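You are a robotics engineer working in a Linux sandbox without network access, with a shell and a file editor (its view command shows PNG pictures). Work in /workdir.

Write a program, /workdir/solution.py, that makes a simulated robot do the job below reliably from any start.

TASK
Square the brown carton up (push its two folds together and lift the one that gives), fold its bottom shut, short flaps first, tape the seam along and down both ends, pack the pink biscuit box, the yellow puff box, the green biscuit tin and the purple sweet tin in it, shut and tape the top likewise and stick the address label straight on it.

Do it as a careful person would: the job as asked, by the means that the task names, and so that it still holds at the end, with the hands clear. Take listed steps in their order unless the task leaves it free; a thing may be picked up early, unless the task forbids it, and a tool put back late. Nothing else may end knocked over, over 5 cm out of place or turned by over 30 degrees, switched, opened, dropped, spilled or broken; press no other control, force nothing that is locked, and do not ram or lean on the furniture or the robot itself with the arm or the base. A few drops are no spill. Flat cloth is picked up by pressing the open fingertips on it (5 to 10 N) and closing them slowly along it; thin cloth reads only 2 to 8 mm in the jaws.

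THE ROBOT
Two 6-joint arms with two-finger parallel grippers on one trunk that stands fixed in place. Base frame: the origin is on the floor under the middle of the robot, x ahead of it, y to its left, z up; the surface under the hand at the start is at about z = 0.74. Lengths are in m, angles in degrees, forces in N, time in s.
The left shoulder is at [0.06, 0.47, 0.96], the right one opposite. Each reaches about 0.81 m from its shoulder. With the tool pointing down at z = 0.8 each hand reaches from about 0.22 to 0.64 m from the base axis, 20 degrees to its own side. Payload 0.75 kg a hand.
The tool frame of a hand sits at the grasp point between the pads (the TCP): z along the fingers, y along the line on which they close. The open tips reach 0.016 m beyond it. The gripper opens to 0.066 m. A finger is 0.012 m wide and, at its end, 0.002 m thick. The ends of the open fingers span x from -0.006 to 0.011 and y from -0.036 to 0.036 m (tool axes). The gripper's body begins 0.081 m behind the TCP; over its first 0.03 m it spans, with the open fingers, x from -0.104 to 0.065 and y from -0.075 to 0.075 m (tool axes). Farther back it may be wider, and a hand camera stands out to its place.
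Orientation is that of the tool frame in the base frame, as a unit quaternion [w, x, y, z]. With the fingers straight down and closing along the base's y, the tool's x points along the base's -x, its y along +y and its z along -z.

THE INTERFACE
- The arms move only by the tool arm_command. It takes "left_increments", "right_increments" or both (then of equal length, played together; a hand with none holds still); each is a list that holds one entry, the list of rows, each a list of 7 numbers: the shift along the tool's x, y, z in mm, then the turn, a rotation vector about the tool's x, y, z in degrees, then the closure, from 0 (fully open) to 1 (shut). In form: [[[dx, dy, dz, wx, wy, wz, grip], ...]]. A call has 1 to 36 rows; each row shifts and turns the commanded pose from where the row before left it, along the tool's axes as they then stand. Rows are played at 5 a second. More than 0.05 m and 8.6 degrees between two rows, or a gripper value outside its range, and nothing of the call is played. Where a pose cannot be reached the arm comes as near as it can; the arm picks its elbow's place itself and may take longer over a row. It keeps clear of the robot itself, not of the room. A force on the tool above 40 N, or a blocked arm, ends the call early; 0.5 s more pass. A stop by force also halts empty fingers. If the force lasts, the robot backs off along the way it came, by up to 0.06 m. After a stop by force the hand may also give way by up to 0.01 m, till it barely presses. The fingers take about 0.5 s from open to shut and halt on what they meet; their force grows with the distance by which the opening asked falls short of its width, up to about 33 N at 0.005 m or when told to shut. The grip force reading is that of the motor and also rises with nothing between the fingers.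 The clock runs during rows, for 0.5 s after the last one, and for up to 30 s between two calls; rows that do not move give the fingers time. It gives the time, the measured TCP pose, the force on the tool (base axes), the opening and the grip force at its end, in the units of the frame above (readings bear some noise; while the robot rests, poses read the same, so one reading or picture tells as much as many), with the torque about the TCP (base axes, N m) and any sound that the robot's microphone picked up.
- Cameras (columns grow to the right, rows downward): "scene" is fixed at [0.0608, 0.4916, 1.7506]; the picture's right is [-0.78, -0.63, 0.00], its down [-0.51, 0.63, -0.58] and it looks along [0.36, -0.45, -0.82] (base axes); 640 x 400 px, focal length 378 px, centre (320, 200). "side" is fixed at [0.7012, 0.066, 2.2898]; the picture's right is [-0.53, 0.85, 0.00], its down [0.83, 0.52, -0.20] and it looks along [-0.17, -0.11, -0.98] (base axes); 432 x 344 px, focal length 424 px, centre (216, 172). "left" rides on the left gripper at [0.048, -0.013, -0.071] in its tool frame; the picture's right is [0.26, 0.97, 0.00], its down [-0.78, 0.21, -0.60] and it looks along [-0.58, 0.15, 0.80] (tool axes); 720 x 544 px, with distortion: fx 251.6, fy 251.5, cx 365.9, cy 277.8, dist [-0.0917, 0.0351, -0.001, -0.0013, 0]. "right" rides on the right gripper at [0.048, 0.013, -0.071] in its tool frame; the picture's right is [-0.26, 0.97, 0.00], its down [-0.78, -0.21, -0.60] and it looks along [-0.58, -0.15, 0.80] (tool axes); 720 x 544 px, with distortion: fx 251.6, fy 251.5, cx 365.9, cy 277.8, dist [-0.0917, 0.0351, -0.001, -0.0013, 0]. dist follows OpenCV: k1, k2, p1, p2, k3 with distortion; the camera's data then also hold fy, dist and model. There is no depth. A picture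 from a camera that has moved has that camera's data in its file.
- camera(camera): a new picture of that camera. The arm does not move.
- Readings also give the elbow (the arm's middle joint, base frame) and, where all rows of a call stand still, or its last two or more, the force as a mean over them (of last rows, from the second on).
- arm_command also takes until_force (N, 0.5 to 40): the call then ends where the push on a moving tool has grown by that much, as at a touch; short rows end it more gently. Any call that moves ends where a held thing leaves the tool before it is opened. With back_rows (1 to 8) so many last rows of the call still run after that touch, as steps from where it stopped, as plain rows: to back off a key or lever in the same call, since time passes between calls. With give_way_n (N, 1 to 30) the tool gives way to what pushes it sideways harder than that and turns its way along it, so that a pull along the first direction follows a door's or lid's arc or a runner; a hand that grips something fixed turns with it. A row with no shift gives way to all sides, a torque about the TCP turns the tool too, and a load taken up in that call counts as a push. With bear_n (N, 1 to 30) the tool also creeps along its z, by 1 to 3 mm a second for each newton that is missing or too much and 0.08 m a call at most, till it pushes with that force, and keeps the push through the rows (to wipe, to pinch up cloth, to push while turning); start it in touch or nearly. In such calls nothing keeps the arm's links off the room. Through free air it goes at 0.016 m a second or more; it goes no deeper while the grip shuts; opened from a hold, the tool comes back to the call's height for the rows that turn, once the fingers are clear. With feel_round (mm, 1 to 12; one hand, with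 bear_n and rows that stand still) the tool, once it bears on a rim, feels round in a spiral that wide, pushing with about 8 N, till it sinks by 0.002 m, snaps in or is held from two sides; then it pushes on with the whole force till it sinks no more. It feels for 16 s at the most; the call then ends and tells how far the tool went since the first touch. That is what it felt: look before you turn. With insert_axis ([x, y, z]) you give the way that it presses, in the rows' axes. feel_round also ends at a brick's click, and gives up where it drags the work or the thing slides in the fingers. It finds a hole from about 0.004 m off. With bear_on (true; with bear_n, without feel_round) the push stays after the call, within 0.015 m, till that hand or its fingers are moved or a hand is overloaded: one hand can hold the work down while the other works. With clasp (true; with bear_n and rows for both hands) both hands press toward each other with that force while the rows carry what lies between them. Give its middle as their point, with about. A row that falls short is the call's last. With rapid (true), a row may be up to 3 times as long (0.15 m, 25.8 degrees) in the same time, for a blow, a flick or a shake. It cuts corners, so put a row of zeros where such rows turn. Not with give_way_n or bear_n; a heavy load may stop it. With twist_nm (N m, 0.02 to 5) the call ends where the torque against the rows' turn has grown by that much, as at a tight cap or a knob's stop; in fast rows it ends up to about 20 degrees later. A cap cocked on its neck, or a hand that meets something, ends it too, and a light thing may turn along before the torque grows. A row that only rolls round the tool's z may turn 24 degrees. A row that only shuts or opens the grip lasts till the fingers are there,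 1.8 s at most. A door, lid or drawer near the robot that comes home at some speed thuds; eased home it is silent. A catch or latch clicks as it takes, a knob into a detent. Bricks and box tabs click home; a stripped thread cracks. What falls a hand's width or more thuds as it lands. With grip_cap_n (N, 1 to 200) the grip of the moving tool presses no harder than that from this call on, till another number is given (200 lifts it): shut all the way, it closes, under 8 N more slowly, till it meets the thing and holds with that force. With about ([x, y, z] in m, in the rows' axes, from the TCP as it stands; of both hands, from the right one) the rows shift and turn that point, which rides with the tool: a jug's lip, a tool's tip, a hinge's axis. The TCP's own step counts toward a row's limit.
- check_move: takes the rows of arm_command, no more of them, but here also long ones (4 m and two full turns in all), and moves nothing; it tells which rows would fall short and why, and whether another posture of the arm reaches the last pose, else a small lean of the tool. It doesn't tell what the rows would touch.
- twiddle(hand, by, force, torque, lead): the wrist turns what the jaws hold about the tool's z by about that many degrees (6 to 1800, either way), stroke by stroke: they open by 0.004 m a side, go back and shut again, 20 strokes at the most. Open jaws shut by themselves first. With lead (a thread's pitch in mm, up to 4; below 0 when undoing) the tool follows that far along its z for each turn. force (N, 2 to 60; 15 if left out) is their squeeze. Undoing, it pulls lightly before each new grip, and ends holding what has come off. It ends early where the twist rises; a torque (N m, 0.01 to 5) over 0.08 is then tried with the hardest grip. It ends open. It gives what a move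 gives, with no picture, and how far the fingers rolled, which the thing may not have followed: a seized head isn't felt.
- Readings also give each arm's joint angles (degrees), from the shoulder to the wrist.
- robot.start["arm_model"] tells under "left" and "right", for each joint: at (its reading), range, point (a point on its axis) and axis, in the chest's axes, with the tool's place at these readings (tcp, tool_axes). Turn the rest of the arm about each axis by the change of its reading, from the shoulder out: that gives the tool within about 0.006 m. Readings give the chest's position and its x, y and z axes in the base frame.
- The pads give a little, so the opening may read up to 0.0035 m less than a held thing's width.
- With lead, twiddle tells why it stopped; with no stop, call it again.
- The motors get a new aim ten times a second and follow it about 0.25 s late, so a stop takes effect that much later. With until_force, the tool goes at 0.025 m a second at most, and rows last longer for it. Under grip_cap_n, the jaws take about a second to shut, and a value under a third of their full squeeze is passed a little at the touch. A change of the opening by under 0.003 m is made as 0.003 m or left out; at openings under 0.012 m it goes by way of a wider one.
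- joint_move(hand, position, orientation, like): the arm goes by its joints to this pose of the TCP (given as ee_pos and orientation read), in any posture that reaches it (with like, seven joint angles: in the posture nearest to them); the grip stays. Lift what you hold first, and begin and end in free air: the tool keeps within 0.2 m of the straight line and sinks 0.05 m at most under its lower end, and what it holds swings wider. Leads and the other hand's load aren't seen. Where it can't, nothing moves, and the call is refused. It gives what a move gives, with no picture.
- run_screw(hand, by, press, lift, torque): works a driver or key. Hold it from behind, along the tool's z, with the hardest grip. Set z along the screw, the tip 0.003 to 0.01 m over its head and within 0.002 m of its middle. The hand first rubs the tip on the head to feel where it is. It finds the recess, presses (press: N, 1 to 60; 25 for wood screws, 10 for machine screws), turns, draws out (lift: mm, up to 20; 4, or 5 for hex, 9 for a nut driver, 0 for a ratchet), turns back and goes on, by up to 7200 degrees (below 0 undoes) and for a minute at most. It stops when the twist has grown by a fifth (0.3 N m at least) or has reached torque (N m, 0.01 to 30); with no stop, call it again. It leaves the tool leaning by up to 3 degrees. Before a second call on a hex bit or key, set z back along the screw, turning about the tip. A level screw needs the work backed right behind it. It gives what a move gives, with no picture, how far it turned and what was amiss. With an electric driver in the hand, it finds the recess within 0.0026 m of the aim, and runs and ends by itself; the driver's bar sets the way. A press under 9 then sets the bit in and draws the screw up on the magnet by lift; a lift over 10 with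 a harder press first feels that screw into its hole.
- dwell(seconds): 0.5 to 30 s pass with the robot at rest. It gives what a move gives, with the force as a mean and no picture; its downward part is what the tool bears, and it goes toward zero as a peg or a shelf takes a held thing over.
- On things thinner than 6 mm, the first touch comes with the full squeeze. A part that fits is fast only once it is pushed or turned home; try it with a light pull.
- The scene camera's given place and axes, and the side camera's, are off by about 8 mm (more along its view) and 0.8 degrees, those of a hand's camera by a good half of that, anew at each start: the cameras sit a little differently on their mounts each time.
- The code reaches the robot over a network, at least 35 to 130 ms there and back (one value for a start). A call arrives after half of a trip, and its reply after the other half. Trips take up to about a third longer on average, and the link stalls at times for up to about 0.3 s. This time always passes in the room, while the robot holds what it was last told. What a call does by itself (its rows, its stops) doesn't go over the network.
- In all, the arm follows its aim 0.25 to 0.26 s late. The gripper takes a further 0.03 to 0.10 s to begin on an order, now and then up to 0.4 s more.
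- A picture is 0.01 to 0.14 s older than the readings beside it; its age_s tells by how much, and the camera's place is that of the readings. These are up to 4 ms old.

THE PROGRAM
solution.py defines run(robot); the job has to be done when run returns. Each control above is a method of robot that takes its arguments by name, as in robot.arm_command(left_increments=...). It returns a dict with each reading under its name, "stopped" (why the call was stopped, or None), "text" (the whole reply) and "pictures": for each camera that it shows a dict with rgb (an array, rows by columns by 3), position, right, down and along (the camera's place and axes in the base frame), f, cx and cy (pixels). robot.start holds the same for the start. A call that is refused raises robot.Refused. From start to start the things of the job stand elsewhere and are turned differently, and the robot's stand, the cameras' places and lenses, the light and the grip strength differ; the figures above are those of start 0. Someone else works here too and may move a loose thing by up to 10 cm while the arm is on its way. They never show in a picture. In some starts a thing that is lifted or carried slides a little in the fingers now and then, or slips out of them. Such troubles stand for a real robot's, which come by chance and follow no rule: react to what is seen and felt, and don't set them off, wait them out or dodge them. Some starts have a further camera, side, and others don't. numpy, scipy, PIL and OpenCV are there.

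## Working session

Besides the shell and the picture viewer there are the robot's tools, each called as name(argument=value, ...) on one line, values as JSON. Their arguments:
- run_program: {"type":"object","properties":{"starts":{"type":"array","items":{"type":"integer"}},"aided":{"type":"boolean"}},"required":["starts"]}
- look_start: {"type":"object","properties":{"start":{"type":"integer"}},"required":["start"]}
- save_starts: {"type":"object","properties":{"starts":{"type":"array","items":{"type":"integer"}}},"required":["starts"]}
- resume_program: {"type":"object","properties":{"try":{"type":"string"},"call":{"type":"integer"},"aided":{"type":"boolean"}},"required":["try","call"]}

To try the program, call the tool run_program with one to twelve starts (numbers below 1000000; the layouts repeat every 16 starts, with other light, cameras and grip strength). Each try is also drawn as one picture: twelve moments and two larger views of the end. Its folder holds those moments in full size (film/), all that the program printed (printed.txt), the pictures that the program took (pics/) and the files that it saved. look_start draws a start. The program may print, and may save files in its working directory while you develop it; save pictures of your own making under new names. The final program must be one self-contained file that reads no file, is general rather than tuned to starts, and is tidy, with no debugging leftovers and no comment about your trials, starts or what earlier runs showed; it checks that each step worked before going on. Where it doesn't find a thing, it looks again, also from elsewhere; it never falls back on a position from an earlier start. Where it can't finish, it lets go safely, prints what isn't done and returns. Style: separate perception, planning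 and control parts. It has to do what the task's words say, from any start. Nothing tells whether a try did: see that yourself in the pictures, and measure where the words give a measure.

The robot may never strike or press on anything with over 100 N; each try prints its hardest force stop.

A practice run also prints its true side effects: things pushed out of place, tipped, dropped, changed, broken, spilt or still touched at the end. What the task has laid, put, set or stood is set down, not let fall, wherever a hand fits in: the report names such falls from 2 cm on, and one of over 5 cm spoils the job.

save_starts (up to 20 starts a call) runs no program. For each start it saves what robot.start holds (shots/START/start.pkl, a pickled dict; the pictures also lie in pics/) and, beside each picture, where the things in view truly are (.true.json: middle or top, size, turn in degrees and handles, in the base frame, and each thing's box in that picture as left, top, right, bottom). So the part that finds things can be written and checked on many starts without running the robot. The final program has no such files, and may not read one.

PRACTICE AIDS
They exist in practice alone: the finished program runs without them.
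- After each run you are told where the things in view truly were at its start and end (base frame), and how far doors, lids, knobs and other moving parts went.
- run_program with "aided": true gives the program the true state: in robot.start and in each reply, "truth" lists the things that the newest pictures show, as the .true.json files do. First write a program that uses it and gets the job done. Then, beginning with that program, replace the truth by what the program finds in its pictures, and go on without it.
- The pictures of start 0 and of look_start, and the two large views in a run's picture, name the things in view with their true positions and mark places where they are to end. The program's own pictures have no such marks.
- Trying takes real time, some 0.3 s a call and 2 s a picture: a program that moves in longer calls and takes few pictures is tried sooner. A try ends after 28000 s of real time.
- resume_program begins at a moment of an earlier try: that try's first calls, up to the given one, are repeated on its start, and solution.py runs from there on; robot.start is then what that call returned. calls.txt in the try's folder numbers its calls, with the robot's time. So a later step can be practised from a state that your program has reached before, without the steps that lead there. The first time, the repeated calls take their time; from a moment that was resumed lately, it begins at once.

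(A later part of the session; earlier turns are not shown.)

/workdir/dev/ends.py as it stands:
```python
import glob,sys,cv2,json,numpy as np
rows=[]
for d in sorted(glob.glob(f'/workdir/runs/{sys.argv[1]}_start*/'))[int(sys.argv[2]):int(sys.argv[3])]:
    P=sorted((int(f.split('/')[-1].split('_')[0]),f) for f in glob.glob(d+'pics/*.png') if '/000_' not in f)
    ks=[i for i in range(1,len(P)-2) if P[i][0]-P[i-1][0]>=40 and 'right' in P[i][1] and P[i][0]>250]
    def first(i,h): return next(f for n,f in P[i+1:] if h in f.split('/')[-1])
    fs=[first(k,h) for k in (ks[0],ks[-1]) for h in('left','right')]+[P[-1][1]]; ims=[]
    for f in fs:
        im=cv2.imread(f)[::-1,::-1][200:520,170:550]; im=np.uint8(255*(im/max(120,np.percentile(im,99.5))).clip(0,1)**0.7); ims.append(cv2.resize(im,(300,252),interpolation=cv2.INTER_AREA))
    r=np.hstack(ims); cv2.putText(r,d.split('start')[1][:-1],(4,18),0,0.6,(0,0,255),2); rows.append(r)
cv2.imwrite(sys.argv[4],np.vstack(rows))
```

```bash
cd /workdir/dev; python3 ends.py 150 0 5 /workdir/v/a.png; python3 ends.py 150 5 10 /workdir/v/b.png; cat seams.py | head -40; cat /workdir/runs/150_start335/printed.txt
```

```text
import glob,sys,cv2,json,numpy as np
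rows=[]
for s in sys.argv[2:]:
    d=glob.glob(f'/workdir/runs/{s}*/')[0]
    P=sorted((int(f.split('/')[-1].split('_')[0]),f) for f in glob.glob(d+'pics/*.png') if '/000_' not in f)
    ks=[i for i in range(1,len(P)-2) if P[i][0]-P[i-1][0]>=30 and 'right' in P[i-1][1] and P[i][0]>230]
    def first(i,h): return next(((n,f) for n,f in P[i+1:] if h in f.split('/')[-1]),P[-1])
    for k in ks:
        ims=[]
        for n,f in (first(k,'left'),first(k,'right')):
            im=cv2.imread(f)[::-1,::-1][200:520,170:550]; im=np.uint8(255*(im/max(120,np.percentile(im,99.5))).clip(0,1)**0.7); ims.append(cv2.resize(im,(260,218),interpolation=cv2.INTER_AREA))
        r=np.hstack(ims); cv2.putText(r,f"{s[-3:]} {P[k-1][0]}-{P[k][0]}",(4,18),0,0.6,(0,0,255),2); rows.append(r)
rows+=[rows[0]*0]*(-len(rows)%3)
cv2.imwrite(sys.argv[1],np.vstack([np.hstack(rows[i:i+3]) for i in range(0,len(rows),3)]))
Trouble in trying to pack the yellow puff box: stopped in row 10 (left hand): the held thing left the tool; the commanded pose is now the measured one
Trouble in trying to pack the green biscuit tin: stopped in row 5 (left hand): the held thing left the tool; the commanded pose is now the measured one
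Trouble in trying to fold the long flaps of the top: stopped in row 4 (right hand): the force on the tool passed its limit at 40 N (the readings are from after the stop); the commanded pose is now the measured one
Trouble in trying to fold the long flaps of the top: a long flap stands open
Trouble in trying to fold the long flaps of the top: stopped in row 4 (right hand): the force on the tool passed its limit at 40 N (the readings are from after the stop); the commanded pose is now the measured one
Trouble in trying to fold the long flaps of the top: a long flap stands open
Not done: fold the long flaps of the top; tape the top; stick the label on; take the hands away
```

View /workdir/v/a.png

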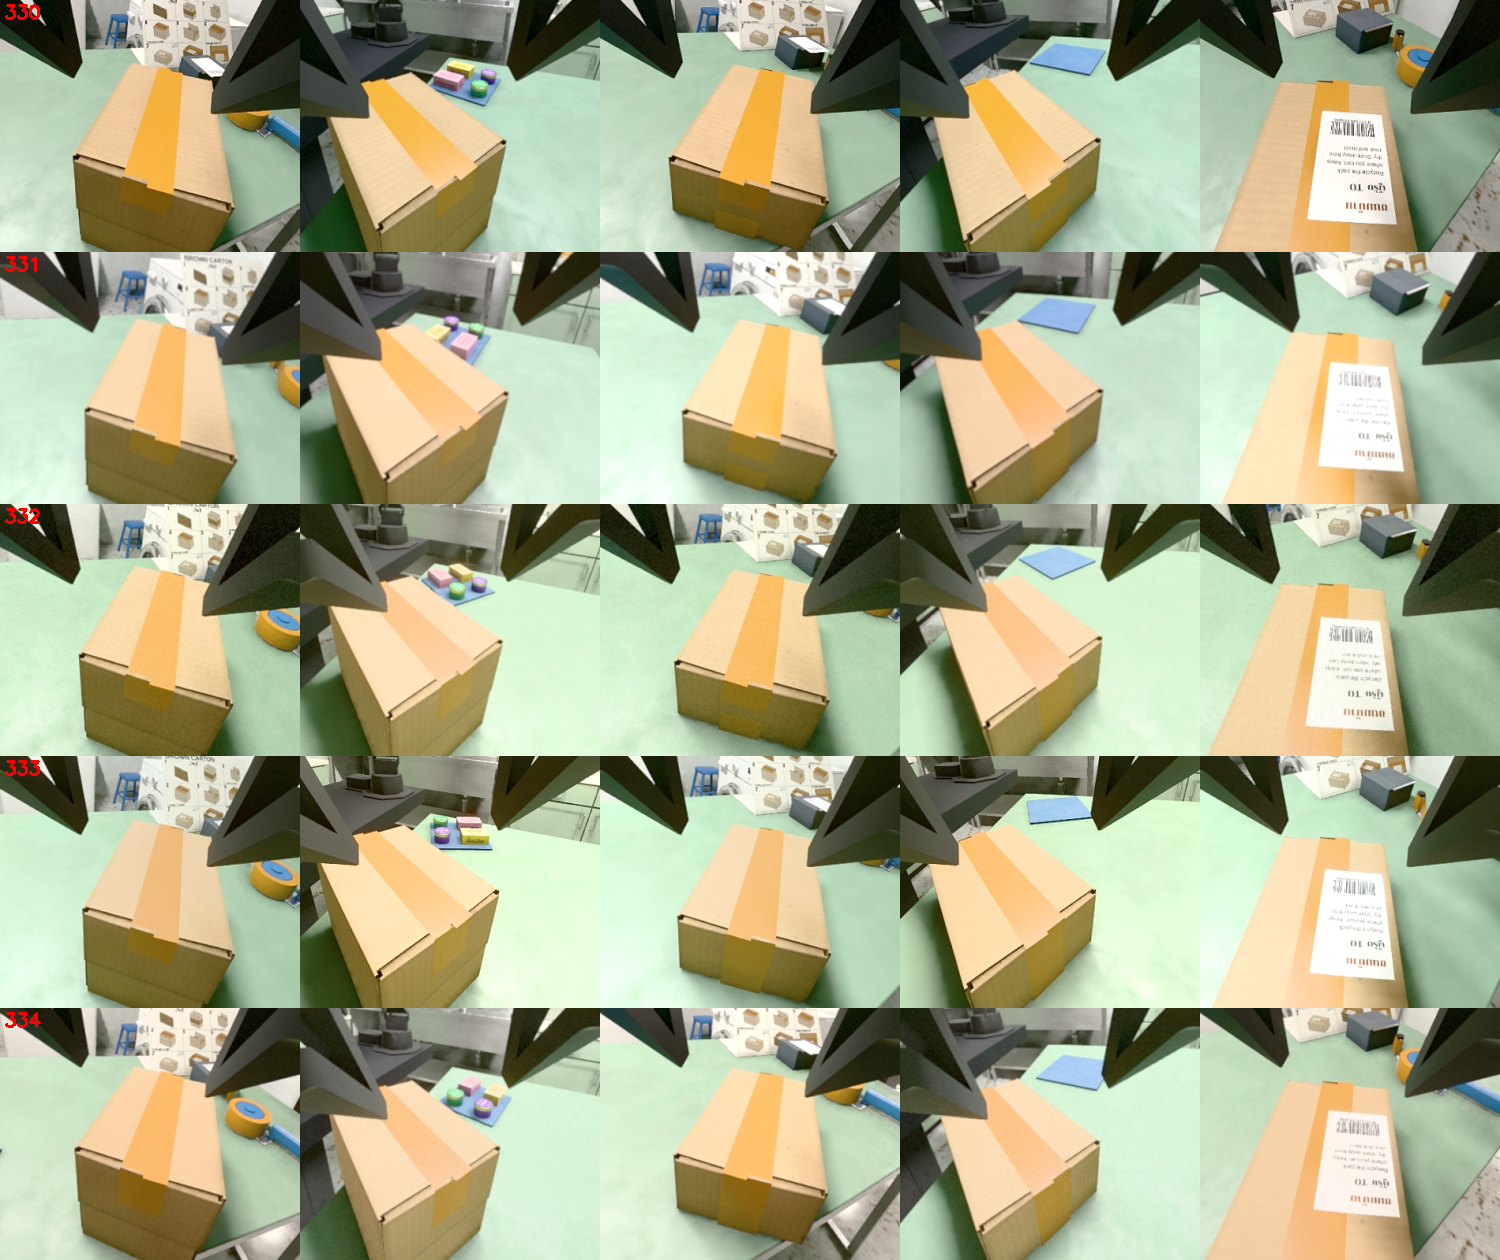

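View /workdir/v/b.png

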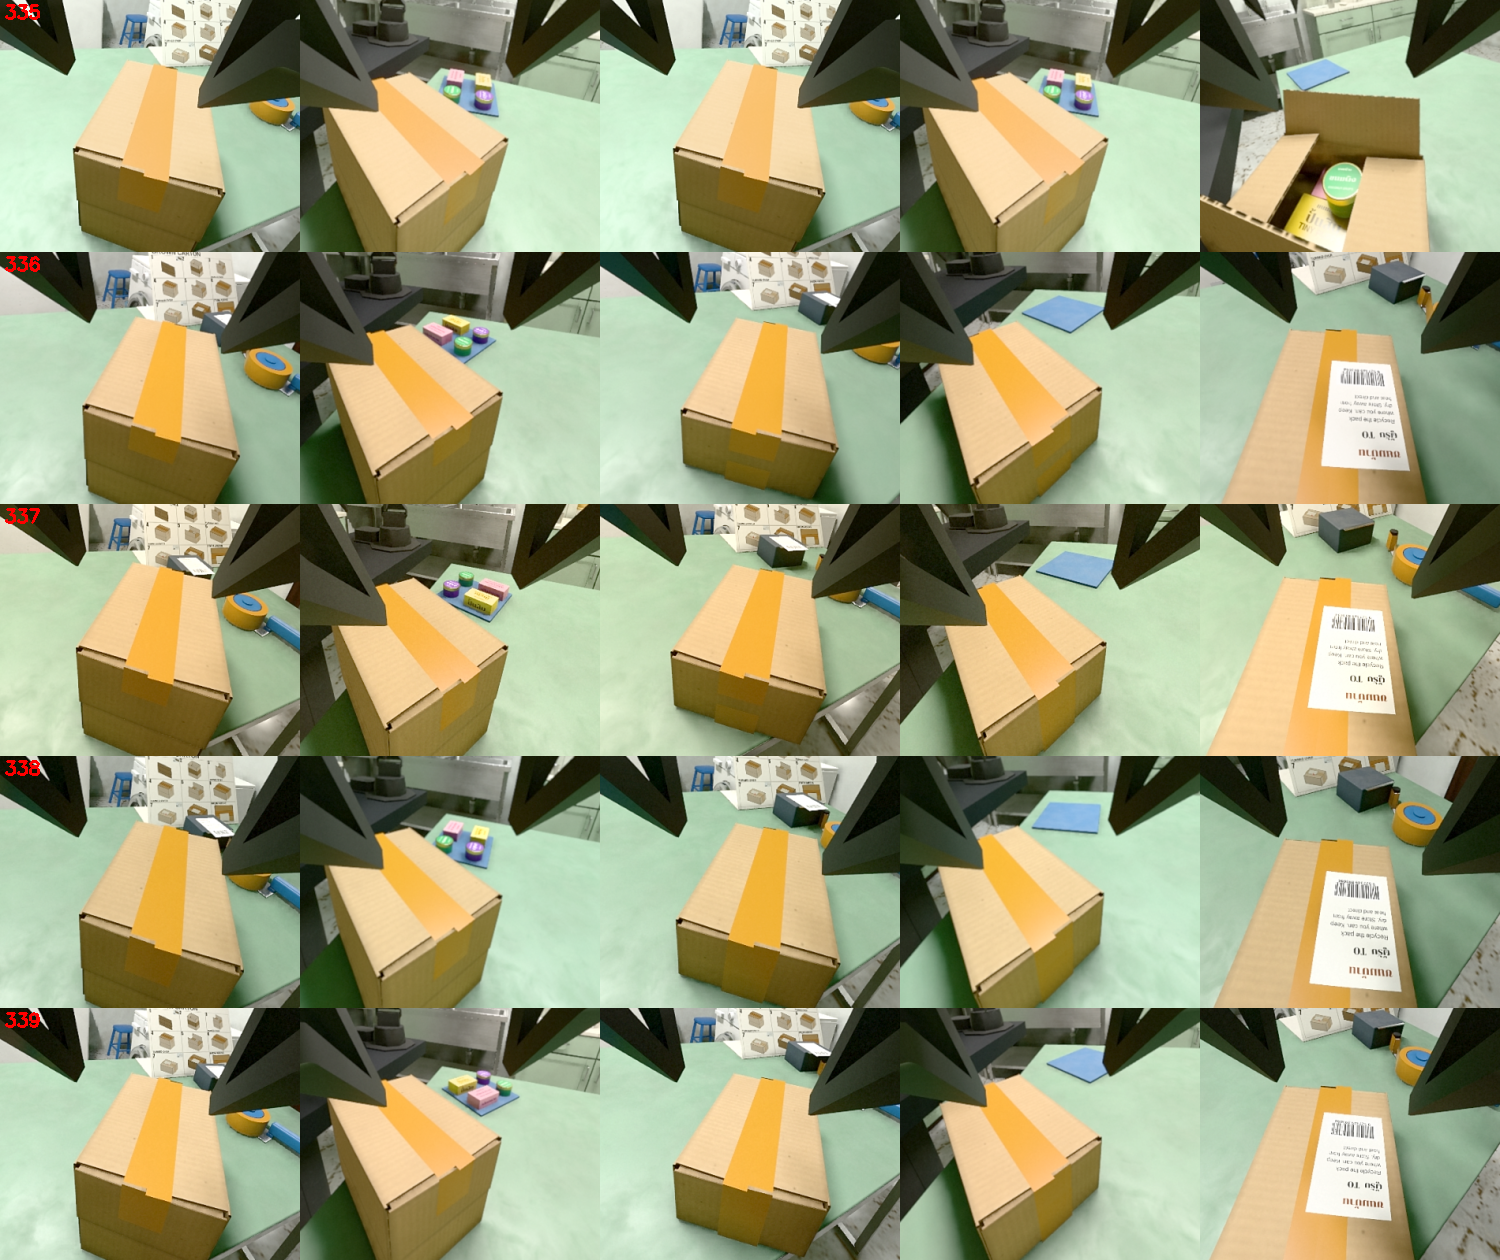

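View /workdir/runs/150_start335/film.png

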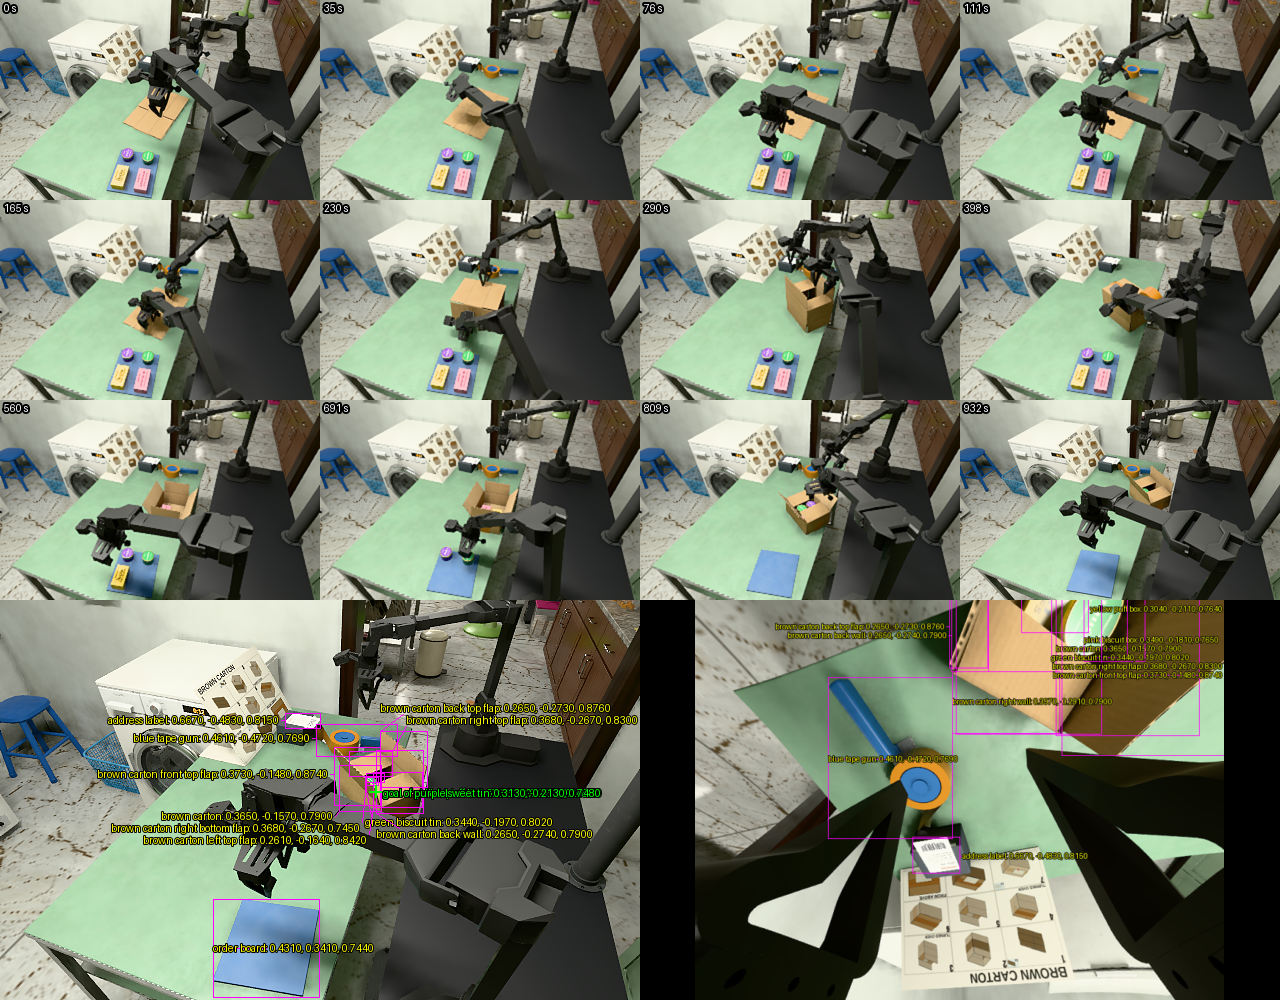

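View /workdir/runs/150_start339/film.png

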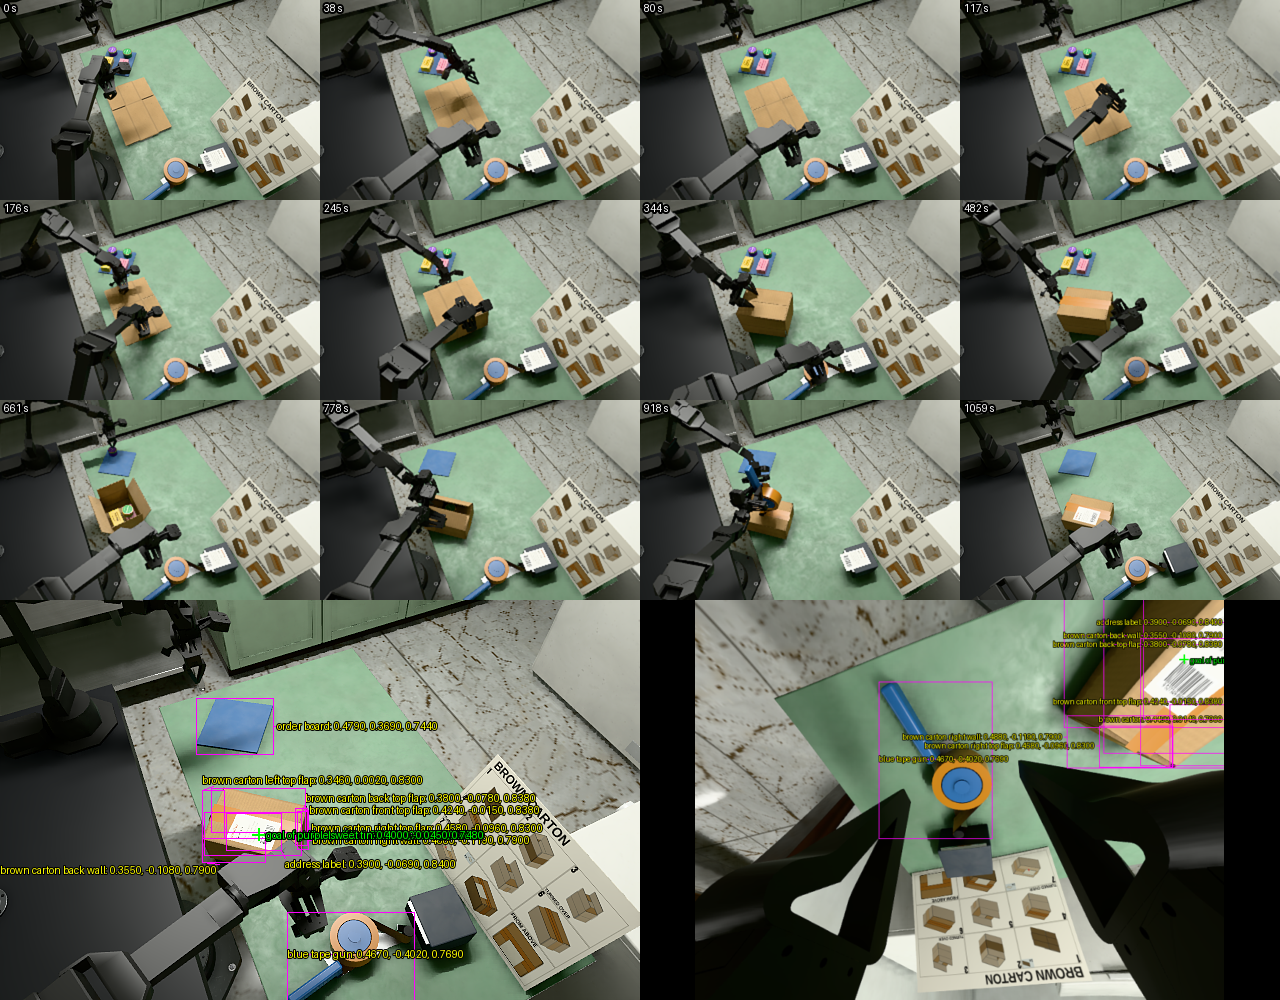

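```bash
cd /workdir/dev; cat dv.py | head -70; ls /workdir/runs/150_start335/pics/*.png | sed 's/.*\///; s/.png//' | tr '\n' ' '; sed -n 60,78p d_job.py; sed -n 281,327p d_job.py
```

```text
import pickle,glob,sys,warnings; warnings.simplefilter("ignore")
exec(open('/workdir/dev/a_geom.py').read())
for f in sorted(glob.glob('/workdir/dev/b_*.py')): exec(open(f).read())
exec(open('/workdir/dev/c_control.py').read())
for f in sorted(glob.glob('/workdir/dev/d_*.py')): exec(open(f).read())
np.set_printoptions(precision=3,suppress=True,linewidth=200)
def proj(p,T,X):
    c=(np.asarray(X)-T[:3,3])@T[:3,:3]; x=c[...,0]/c[...,2]; y=c[...,1]/c[...,2]
    if 'dist' in p:
        k1,k2,p1,p2,k3=p['dist']; r=x*x+y*y; f=1+k1*r+k2*r*r
        x,y=x*f+2*p1*x*y+p2*(r+2*x*x), y*f+p1*(r+2*y*y)+2*p2*x*y
    u=np.stack([p['f']*x+p['cx'],p.get('fy',p['f'])*y+p['cy']],-1); u[c[...,2]<0.005]=-1e4; return u
def ortho_view(p,T,o,ex,ey,ra,rb,res,grid=0.01,gamma=0.55):
    a=np.arange(ra[0],ra[1],res); b=np.arange(rb[1],rb[0],-res)
    P=np.asarray(o)+a[None,:,None]*np.asarray(ex)+b[:,None,None]*np.asarray(ey); u=proj(p,T,P).astype(np.float32)
    im=cv2.remap(p['rgb'],u[...,0],u[...,1],cv2.INTER_CUBIC); im=(255*(im/255.)**gamma).astype(np.uint8); ov=im.copy()
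    for g in np.arange(np.ceil(ra[0]/grid)*grid,ra[1],grid):
        x=int(round((g-ra[0])/res)); cv2.line(ov,(x,0),(x,len(b)),(255,0,0),1); cv2.putText(im,f'{g*1000:.0f}',(x+1,10),0,0.33,(255,255,0),1)
    for g in np.arange(np.ceil(rb[0]/grid)*grid,rb[1],grid):
        y=int(round((rb[1]-g)/res)); cv2.line(ov,(0,y),(len(a),y),(255,0,0),1); cv2.putText(im,f'{g*1000:.0f}',(1,y-1),0,0.33,(255,255,0),1)
    return cv2.addWeighted(im,0.7,ov,0.3,0)
def show(ims,cols=3,out='/workdir/v/a.png'):
    h=max(i.shape[0] for i in ims);w=max(i.shape[1] for i in ims);cols=min(cols,len(ims)); W=np.zeros((h*-(-len(ims)//cols),w*cols,3),np.uint8)
    for k,i in enumerate(ims): W[k//cols*h:k//cols*h+i.shape[0],k%cols*w:k%cols*w+i.shape[1]]=i
    cv2.imwrite(out,W[:,:,::-1])
def load(pat):
    f=sorted(glob.glob('/workdir/runs/'+pat))[-1]; p,arms,truth=pickle.load(open(f,'rb')); c=f[:-4].split('_')[-1]
    tcp={h:forward(h,a[0]+a[1]) for h,a in arms.items()}
    T=tcp[c]@arms[c][2] if c in arms else pose(p['position'],square_up(np.c_[p['right'],p['down'],p['along']]))
    return p,T,tcp,truth
def mkview(d,arm):
    arm.read=d['read']; v=View(d['picture'],arm); v.d=d; return v
def overlay(v,solids,ev=None,camera=None,scale=0.6):
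    p=v.d['picture']; K=np.array([[p['f'],0,p['cx']],[0,p['fy'],p['cy']],[0,0,1]]); im=cv2.undistort(p['rgb'],K,np.array(p['dist']))
    im=(255*(im/255.)**0.75).astype(np.uint8)
    if solids:
        px,hs=hulls_of(v,solids,camera); m=paint([px[h] for h in hs],im.shape[:2]); cs,_=cv2.findContours(m,cv2.RETR_LIST,cv2.CHAIN_APPROX_NONE); cv2.drawContours(im,cs,-1,(255,0,0),1)
        if ev is not None:
            for t in Outline(v,ev,solids,camera,4).target: cv2.circle(im,tuple(np.int32(t+0.5).tolist()),2,(0,0,255),-1)
    return cv2.resize(im[::-1,::-1],None,fx=scale,fy=scale,interpolation=cv2.INTER_AREA)
def flat_true(t):
    t=t['brown carton']; yaw=t['yaw']+90; c=np.array(t['centre'])-rot_z(yaw)@(0,0.075,0); return Carton('lying',c[0],c[1],yaw,88)
def data(s):
    D=pickle.load(open(f'/workdir/runs/076_start{s}/data.pkl','rb')); arms={h:Arm(h) for h in SIDE}; C=pickle.load(open('/workdir/dev/cals.pkl','rb'))[s]
    for h in arms: arms[h].__dict__.update(C[h])
    return D,arms
import json
def revive(o):
    if isinstance(o, tuple) and o and isinstance(o[0], str) and o[0] == '@':
        c = globals()[o[1]]; x = Arm('left') if c is Arm else c.__new__(c); x.__dict__.update(revive(o[2]))
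        if c is Arm and np.ndim(x.blind) == 1: x.blind = np.unpackbits(x.blind).reshape(544, 720) > 0
        return x
    return {k: revive(v) for k, v in o.items()} if isinstance(o, dict) else o
class Run:
    def __init__(s,pat='[0-9]*'):
        s.d=sorted(glob.glob('/workdir/runs/'+pat+'*/'))[-1]; s.rec,vs=pickle.load(open(s.d+'rec.pkl','rb')); s.vs={v['n']:v for v in vs}
        s.job=revive(pickle.load(open(s.d+'state_end.pkl','rb'))[2]); s.arms=s.job.body.arms
        pics=sorted((f for f in glob.glob(s.d+'pics/*.png') if '/000_' not in f),key=lambda f:int(f.split('/')[-1].split('_')[0]))
        ns=[int(l.split()[0]) for l in open(s.d+'calls.txt') if l.split()[-1]=='camera']; s.pic=dict(zip(ns[::-1],pics[::-1]))
    def view(s,n):
        d=dict(s.vs[n]); f=s.pic[n][:-4]; p=json.load(open(f+'.json')); p['rgb']=cv2.imread(f+'.png')[:,:,::-1].copy(); d['picture']=p
        a=s.arms[d['hand']]; a.read=d['read']; v=View(p,a,d['in_the_way']); v.d=d; return v
    def moves(s,a,b):
        for n,t,w,r,H in s.rec:
            if a<=n<=b: print(n,f'{t:.0f}',w,r[0] or '',*[f"| {h[0]} {x['pose'][:3,3]} e{((x['pose']-x['goal'])[:3,3]*1000).round().astype(int)} P{x['push'].round().astype(int)} w{x['width']}" for h,x in H.items()])
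def evim(ev,scale=0.6): return cv2.resize(np.uint8(np.repeat(ev[::-1,::-1,None],3,2)*127+128),None,fx=scale,fy=scale,interpolation=cv2.INTER_AREA)
def taping(pat,k=0):
    R=Run(pat); L=open(R.d+'log.txt').read().split('\n'); st=[int(l.split('call')[1].split()[0]) for l in L if '> run_tape' in l][k]
    heard={int(l.split()[1]):l.split('heard: ')[1] for l in L if 'heard' in l}
    c=revive(pickle.load(open(R.d+f'state_{st:03d}.pkl','rb'))[2]).carton; out=[]
000_left 000_right 000_scene 000_side 006_left 009_left 013_left 016_left 020_left 023_left 027_left 030_left 034_left 038_left 042_left 048_left 051_left 055_left 058_left 062_left 067_right 071_right 074_right 078_right 082_right 085_right 089_right 092_right 096_right 100_right 105_right 108_right 112_right 115_right 119_right 122_right 128_left 133_right 136_left 137_right 152_left 153_right 182_left 183_right 210_left 211_right 222_left 223_right 226_left 227_right 246_left 247_right 258_left 259_right 262_left 263_right 270_right 273_right 277_right 325_right 328_left 332_right 335_left 336_right 348_left 349_right 364_left 365_right 375_left 376_right 379_left 380_right 384_left 389_left 400_left 401_right 406_left 410_left 428_left 429_right 433_left 436_left 439_left 442_left 445_left 448_left 451_left 456_left 460_left 463_left 466_left 469_left 473_left 477_left 480_left 483_left 487_left 491_left 502_left 503_right 507_left 512_left 529_left 530_right 534_left 537_left 540_left 545_left 556_left 557_right 561_left 565_left 577_left 578_right 596_left 597_right 622_left 623_right 628_left 629_right 633_left 634_right 669_left 670_right 674_left 675_right 679_left 680_right         self.lanes = deque(LANES)
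        self.lane_tried = False
        self.gun_home = None
        self.label_taken = False

    def steps(self):
        def shutting(side):
            return [(f"fold the short flaps of the {side}", self.fold_short_flaps),
                    (f"fold the long flaps of the {side}", self.fold_long_flaps), (f"tape the {side}", self.tape_seam)]

        return [("find the carton", self.calibrate), ("find the other things", self.survey),
                ("square the carton up", self.square_up), ("stand it bottom up", self.stand_up), *shutting("bottom"),
                ("set the carton straight", self.set_straight), ("turn it over", self.turn_over),
                ("open its flaps wide", self.spread_flaps),
                *((f"pack the {name}", partial(self.pack, name)) for name in GOODS),
                *shutting("top"), ("stick the label on", self.stick_label), ("take the hands away", self.park)]

    # ---- looking

    # ---- shutting

    def fold_short_flaps(self):
        """Fold the short flaps in, crease them against their walls, and by that grip set the carton aslant."""
        body, rim = self.body, self.see_carton().rim

        def pushing(hand, angle, radius=0.047, off=CARD):
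            return within_reach(hand, rim @ over_short_wall(hand, *on_flap(angle, radius, off)))

        body.approach(0.1, BOTH_OPEN,
                      **both(lambda h: [pushing(h, 0, 0.11, 0.035), pushing(h, 0, 0.055, 0.02), pushing(h, 80)]))
        for start, inward, down in ((0, 3, 0), (40, 1, 2)):
            self.push_both(rim, (0, -inward, -down), (0, inward, -down))
            body.move(0.05, **both(lambda h: [pushing(h, start + step) for step in range(0, 41, 10)]))
        body.press(left=-3 * Z, right=-3 * Z)
        body.move(0.05, **both(lambda h: [rim @ over_short_wall(h, *p) for p in ((0.045, -0.01), (0.04, -0.03))]))
        body.press(left=0, right=0)
        shutting = [closure(opening) for opening in (0.05, 0.036, 0.024, 0.016, 0.011, 0.011)]
        body.hold(6, cap=FIRM, left=shutting, right=shutting)

        aslant = self.expect(Carton.standing(self.carton.stance, TAPING_PLACE, (*self.carton.flaps[:2], 95, 95))).rim
        lift = 0.012 if self.carton.stance == "bottom up" else 0.002
        way = [raised(blend(rim, aslant, t), lift) for t in np.linspace(0, 1, 6)] + [aslant]
        body.move(0.07, **both(lambda h: [frame @ over_short_wall(h, 0.04, -0.03) for frame in way]))
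        body.hold(4, left=OPEN, right=OPEN)
        body.move(0.1, **both(lambda h: [within_reach(h, aslant @ over_short_wall(h, *place), 0.585)
                                         for place in ((0.05, 0.01), (0.03, 0.11))]))
        near, far = self.carton.flaps[:2]
        carton = self.see_carton(*(self.carton.with_flaps(near, far, *short) for short in ((10, 95), (95, 10))))
        require(min(carton.flaps[2:]) > 60, "a short flap stands open")

    def fold_long_flaps(self):
        body, rim, self.lane_tried = self.body, self.carton.rim, False
        off = 0.022 + FLAP * sind(max(0, -min(self.carton.flaps[:2])))
        way = ((0, 0.105, off), (0, 0.048, off), (0,), (95,))
        body.approach(0.1, BOTH_POINTED, **both(lambda h: [within_reach(h, rim @ on_long_flap(h, *p)) for p in way]))
        for start, end, inward, down in ((0, 0, 4, 0), (0, 40, 6, 2), (40, 70, 3, 6), (70, 95, 0, 9)):
            self.push_both(rim, (-inward, 0, -down), (inward, 0, -down))
            body.move(0.05, **both(lambda h: [rim @ on_long_flap(h, a) for a in np.linspace(start, end, 5)]))
        body.press(left=0, right=0)
        body.move(0.1, **both(lambda h: [rim @ on_long_flap(h, 60), rim @ on_long_flap(h, 30),
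                                         rim @ shifted(on_long_flap(h, 25), (0, 0.05 * SIDE[h], 0.06))]))
        self.expect(self.carton.with_flaps(45, 45, 95, 95))
        half_done = [self.carton.with_flaps(*long, 95, 95) for long in ((0, 45), (45, 0))]
        carton = self.see_carton(*half_done, spread=(3, 12, 12, 0, 0))
        require(min(carton.flaps[:2]) > 18, "a long flap stands open")
```

```bash
cd /workdir/dev; python3 - <<'E'
import cv2,glob,numpy as np
d='/workdir/runs/150_start335/pics/'
names='429_right 433_left 487_left 491_left 503_right 530_right 534_left 557_right 577_left 578_right 596_left 597_right 622_left 623_right 628_left 629_right 633_left 634_right 669_left 670_right'.split()
ims=[]
for n in names:
    im=cv2.imread(d+n+'.png')[::-1,::-1][120:544,120:600]; im=np.uint8(255*(im/max(120,np.percentile(im,99.5))).clip(0,1)**0.7); im=cv2.resize(im,(320,283),interpolation=cv2.INTER_AREA); cv2.putText(im,n,(4,18),0,0.6,(0,0,255),2); ims.append(im)
cv2.imwrite('/workdir/v/a.png',np.vstack([np.hstack(ims[i:i+5]) for i in range(0,20,5)]))
E
sed -n '520,640p' /workdir/runs/150_start335/calls.txt | cut -c1-100 | awk '{printf "%s; ", $0} END {print ""}' | cut -c1-3500
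```

```text
520 772.8 s arm_command; 521 775.3 s arm_command; 522 777.7 s arm_command; 523 780.1 s arm_command; 524 780.8 s arm_command; 525 780.9 s camera; 526 780.9 s camera; 527 783.2 s arm_command; 528 784.4 s arm_command; 529 786.1 s arm_command; 530 787.5 s arm_command; 531 789.2 s arm_command; 532 791.4 s arm_command; 533 792.8 s arm_command; 534 793.9 s arm_command; 535 797.6 s arm_command; 536 800.0 s arm_command; 537 802.4 s arm_command; 538 803.1 s joint_move; 539 803.9 s joint_move; 540 807.6 s arm_command; 541 809.4 s arm_command; 542 810.1 s arm_command; 543 810.2 s camera; 544 810.2 s camera; 545 814.2 s arm_command; 546 815.3 s arm_command; 547 817.3 s arm_command; 548 819.0 s arm_command; 549 820.2 s arm_command; 550 821.1 s arm_command; 551 822.3 s arm_command; 552 823.6 s arm_command; 553 824.8 s arm_command; 554 825.7 s arm_command; 555 826.9 s arm_command; 556 828.2 s arm_command; 557 829.0 s joint_move; 558 829.8 s joint_move; 559 832.0 s arm_command; 560 834.2 s arm_command; 561 835.5 s arm_command; 562 837.6 s arm_command; 563 838.9 s arm_command; 564 840.1 s arm_command; 565 841.2 s arm_command; 566 843.4 s arm_command; 567 847.2 s arm_command; 568 847.9 s arm_command; 569 848.0 s camera; 570 848.0 s camera; 571 849.9 s arm_command; 572 851.4 s arm_command; 573 852.2 s arm_command; 574 852.2 s camera; 575 852.3 s camera; 576 855.3 s arm_command; 577 858.1 s arm_command; 578 858.8 s arm_command; 579 858.9 s camera; 580 859.0 s camera; 581 860.5 s arm_command; 582 861.4 s arm_command; 583 862.6 s arm_command; 584 863.9 s arm_command; 585 865.1 s arm_command; 586 866.1 s arm_command; 587 867.3 s arm_command; 588 868.6 s arm_command; 589 872.0 s arm_command; 590 874.6 s arm_command; 591 875.7 s arm_command; 592 877.3 s arm_command; 593 879.0 s arm_command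; 594 880.1 s arm_command; 595 881.1 s arm_command; 596 882.3 s arm_command; 597 883.4 s arm_command; 598 884.6 s arm_command; 599 885.5 s arm_command; 600 886.7 s arm_command; 601 888.0 s arm_command; 602 888.8 s joint_move; 603 889.6 s joint_move; 604 892.3 s arm_command; 605 894.9 s arm_command; 606 896.1 s arm_command; 607 897.6 s arm_command; 608 899.1 s arm_command; 609 900.2 s arm_command; 610 901.4 s arm_command; 611 903.5 s arm_command; 612 907.2 s arm_command; 613 908.0 s arm_command; 614 908.0 s camera; 615 908.1 s camera; 616 909.8 s arm_command; 617 911.5 s arm_command; 618 912.2 s arm_command; 619 912.3 s camera; 620 912.4 s camera; 621 915.6 s arm_command; 622 918.1 s arm_command; 623 918.9 s arm_command; 624 918.9 s camera; 625 919.0 s camera; 626 920.6 s arm_command; 627 921.5 s arm_command; 628 922.7 s arm_command; 629 924.0 s arm_command; 630 925.2 s arm_command; 631 926.3 s arm_command; 632 927.5 s arm_command; 633 928.8 s arm_command; 634 932.2 s arm_command; 
```

View /workdir/v/a.png

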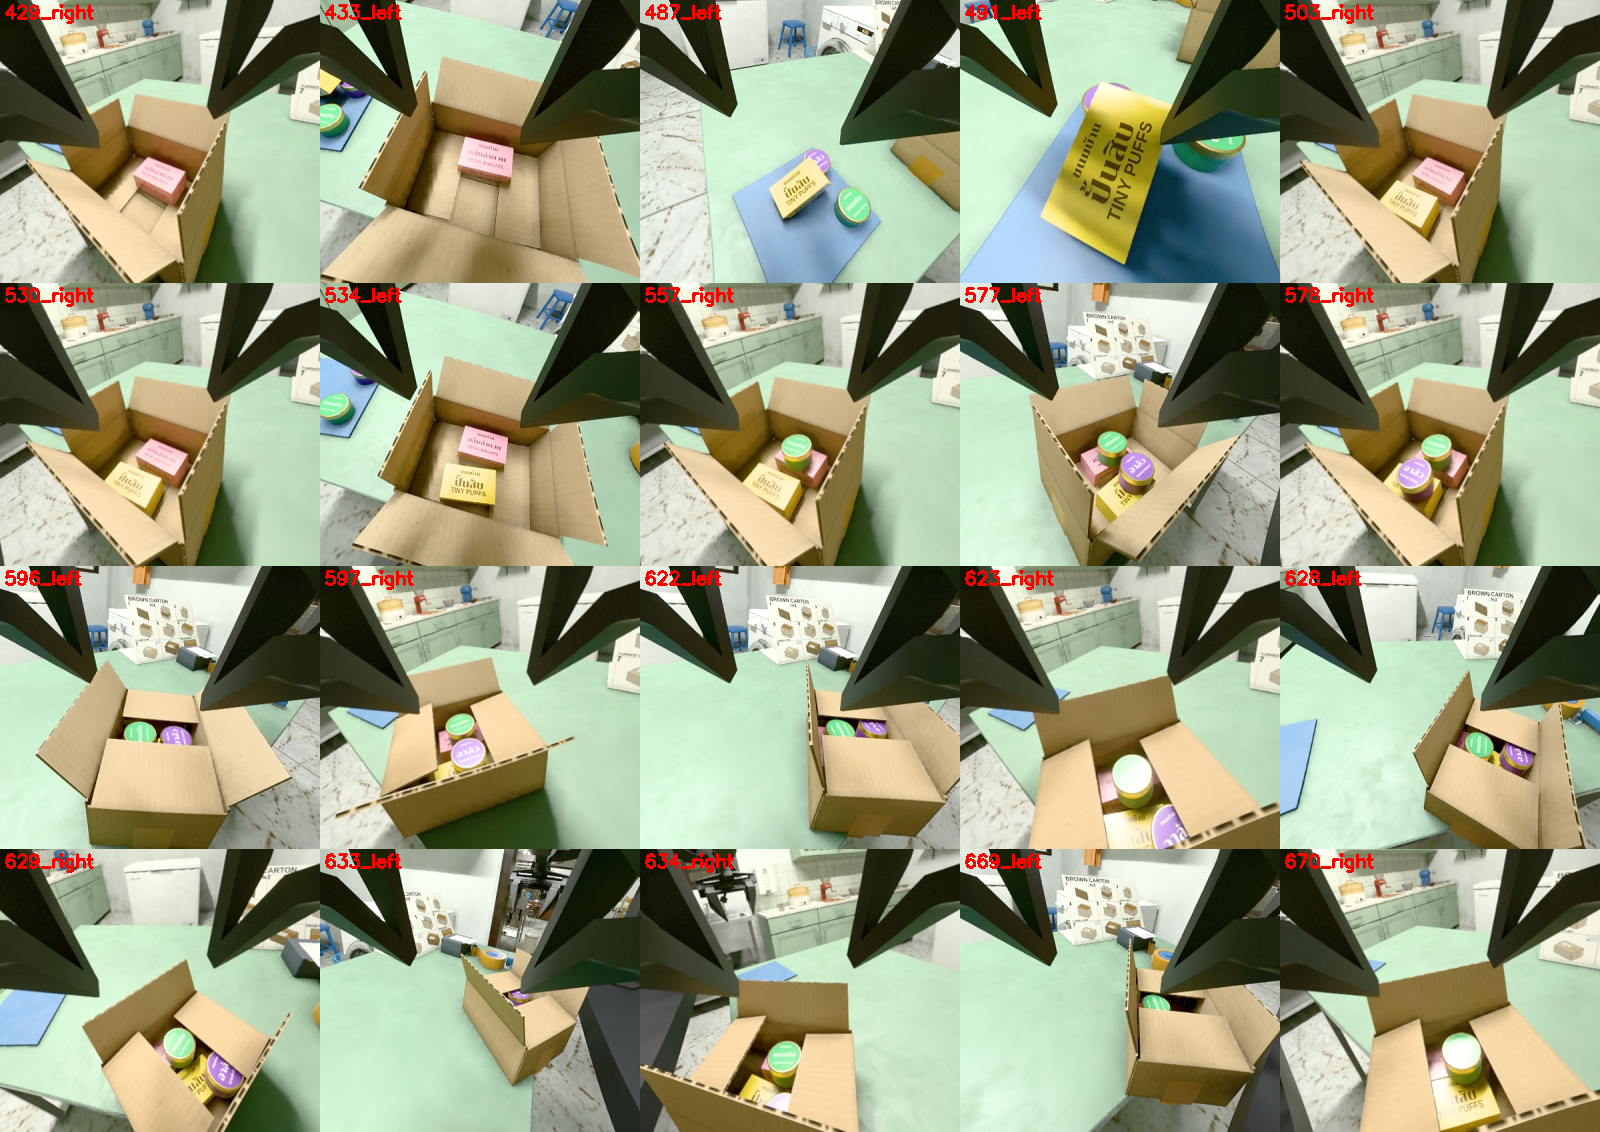

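```bash
cd /workdir/dev; python3 - <<'E'
import cv2,glob,numpy as np
ims=[]
for d,ns in (('150_start335',['596_left','597_right']),):
    for n in ns:
        im=cv2.imread(f'/workdir/runs/{d}/pics/'+n+'.png')[::-1,::-1]; im=np.uint8(255*(im/max(120,np.percentile(im,99.5))).clip(0,1)**0.7); cv2.putText(im,d+n,(4,18),0,0.6,(0,0,255),2); ims.append(im)
print(sorted(f.split('/')[-1][:-4] for f in glob.glob('/workdir/runs/150_start334/pics/*.png'))[-30:])
cv2.imwrite('/workdir/v/a.png',np.hstack(ims))
E
grep -n "def on_long_flap" -A12 b_zplan.py; grep -n "def on_flap" -A6 b_zplan.py; grep -n "def approach" -A32 c_control.py; sed -n 105,152p d_job.py; grep -h -B1 '> fold_long_flaps' /workdir/runs/14[58]*/log.txt /workdir/runs/1[0-3]*/log.txt | grep upright | cut -c1-230 | tail -25
```

```text
['432_left', '444_left', '445_right', '449_left', '453_left', '457_left', '460_left', '464_left', '476_left', '477_right', '492_left', '493_right', '504_left', '505_right', '508_left', '509_right', '515_right', '518_right', '522_right', '568_right', '571_left', '574_right', '577_left', '578_right', '581_right', '594_left', '596_left', '617_left', '618_right', '621_left']
210:def on_long_flap(hand, angle, radius=0.052, off=CARD):
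211-    """Shut fingertips on the outer face of a long flap; the left hand has the far one."""
212-    s = SIDE[hand]
213-    inward, up = on_flap(angle, radius, off)
214-    return touch((s * (HALF_WIDTH - inward), 0.002 * s, up), rot_y(12 * s) @ tool(-90 * s, 32, 90 - 90 * s))
215-
216-
217-def inside_long_flap(hand, angle, radius=0.055):
218-    """Shut fingertips on the inner face of a long flap that leans outward; the right hand has the far one."""
219-    s = SIDE[hand]
220-    inward, up = on_flap(-angle, radius, -0.003)
221-    return touch((-s * (HALF_WIDTH - inward), 0.002 * s, up), rot_y(-10 * (hand == "right")) @ tool(-90 * s, 35, 0))
222-
198:def on_flap(angle, radius, off=CARD):
199-    """How far inward and how far up from its hinge a point on a flap's outer face lies."""
200-    return radius * sind(angle) - off * cosd(angle), radius * cosd(angle) + off * sind(angle)
201-
202-
203-def over_short_wall(hand, inward, up):
204-    """Fingers open along the seam, the inner one at a place counted from the short flap's hinge."""
262:    def approach(self, speed, grips=None, **ways):
263-        """Travel to the first pose of each way and move through the second; the rest only choose the posture."""
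264-        self.travel(grips, **ways)
265-        self.move(speed, **{hand: way[1] for hand, way in ways.items()})
266-
267-    def press(self, **forces):
268-        """Set the force with which hands bear on what they touch in the next moves."""
269-        for hand, force in forces.items():
270-            self.arms[hand].push = np.zeros(3) + force
271-
272-    def hold(self, rows=1, cap=None, **grips):
273-        """Stand still and work the fingers."""
274-        self.play({hand: [self.arms[hand].aim] * rows for hand in grips}, grips, **({"grip_cap_n": cap} if cap else {}))
275-
276-    def feel_down(self, *hands):
277-        """Lower hands step by step till they meet a surface. Returns how far each has sunk."""
278-        start = {hand: self.arms[hand].goal[2, 3] for hand in hands}
279-        moving = list(hands)
280-        for _ in range(9):
281-            before = {hand: self.arms[hand].pose[2, 3] for hand in moving}
282-            self.move(0.02, **{hand: shifted(self.arms[hand].goal, -0.0025 * Z) for hand in moving})
283-            moving = [hand for hand in moving if before[hand] - self.arms[hand].pose[2, 3] > 0.00045]
284-            if not moving:
285-                return {hand: start[hand] - self.arms[hand].pose[2, 3] for hand in hands}
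286-        raise Trouble("the fingertips meet nothing")
        self.body.obstacles["leaflet"] = Obstacle(self.things[LABEL], [(0.11, -0.4, -0.1), (0.4, 0.25, 0.2)])

    def look(self, hand, target, azimuth, tilt, distance):
        self.body.travel({hand: OPEN}, **{hand: [viewpoint(hand, np.array(target), azimuth, tilt, distance)]})
        return self.body.views(hand)[0]

    def see_thing(self, name):
        """Measure a thing from close by, where it was last or else wherever it is found."""
        hand = "left" if name in GOODS else "right"

        def look_for(expected, *outlook):
            view = self.look(hand, *outlook)
            view.in_the_way += self.carton.solids() if name in GOODS else []
            return find_thing(view, name, expected)

        for outlook in [None, *outlooks(hand)]:
            last = self.things[name] if outlook is None else look_for(None, *outlook)
            for angles in CLOSE_LOOKS if last is not None else ():
                place = look_for(last, last[:3, 3], *angles)
                if place is not None and not is_near(place, last, 0.06):
                    closer = look_for(place, place[:3, 3], *CLOSE_LOOKS[0])
                    place = place if closer is None else closer
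                if place is not None:
                    self.things[name] = place
                    return place
        raise Trouble(f"the {name} is not seen")

    def expect(self, carton):
        frame = flat_pose(carton.x, carton.y, carton.yaw)
        self.body.obstacles["carton"] = Obstacle(frame, at(inv(frame), np.vstack(carton.solids())))
        self.carton = carton
        return carton

    def see_carton(self, *others, spread=(3, 8, 8, 8, 8), hands=tuple(SIDE)):
        """Measure the carton, which is as expected or like one of the others."""
        target = self.carton.middle[:3, 3]
        for azimuth, tilt, distance in ((50, 30, 0.33), (25, 20, 0.38), (80, 35, 0.38)):
            poses = {hand: [viewpoint(hand, target, -SIDE[hand] * azimuth, tilt, distance)] for hand in hands}
            self.body.travel(dict.fromkeys(hands, OPEN), **poses)
            carton = find_carton(self.body.views(*hands), [self.carton, *others], np.array(spread, float))
            if carton:
                return self.expect(carton)
        raise Trouble("the carton is not seen as it should be")

    def push_both(self, frame, left, right):
        self.body.press(left=frame[:3, :3] @ left, right=frame[:3, :3] @ right)

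    # ---- squaring up
```

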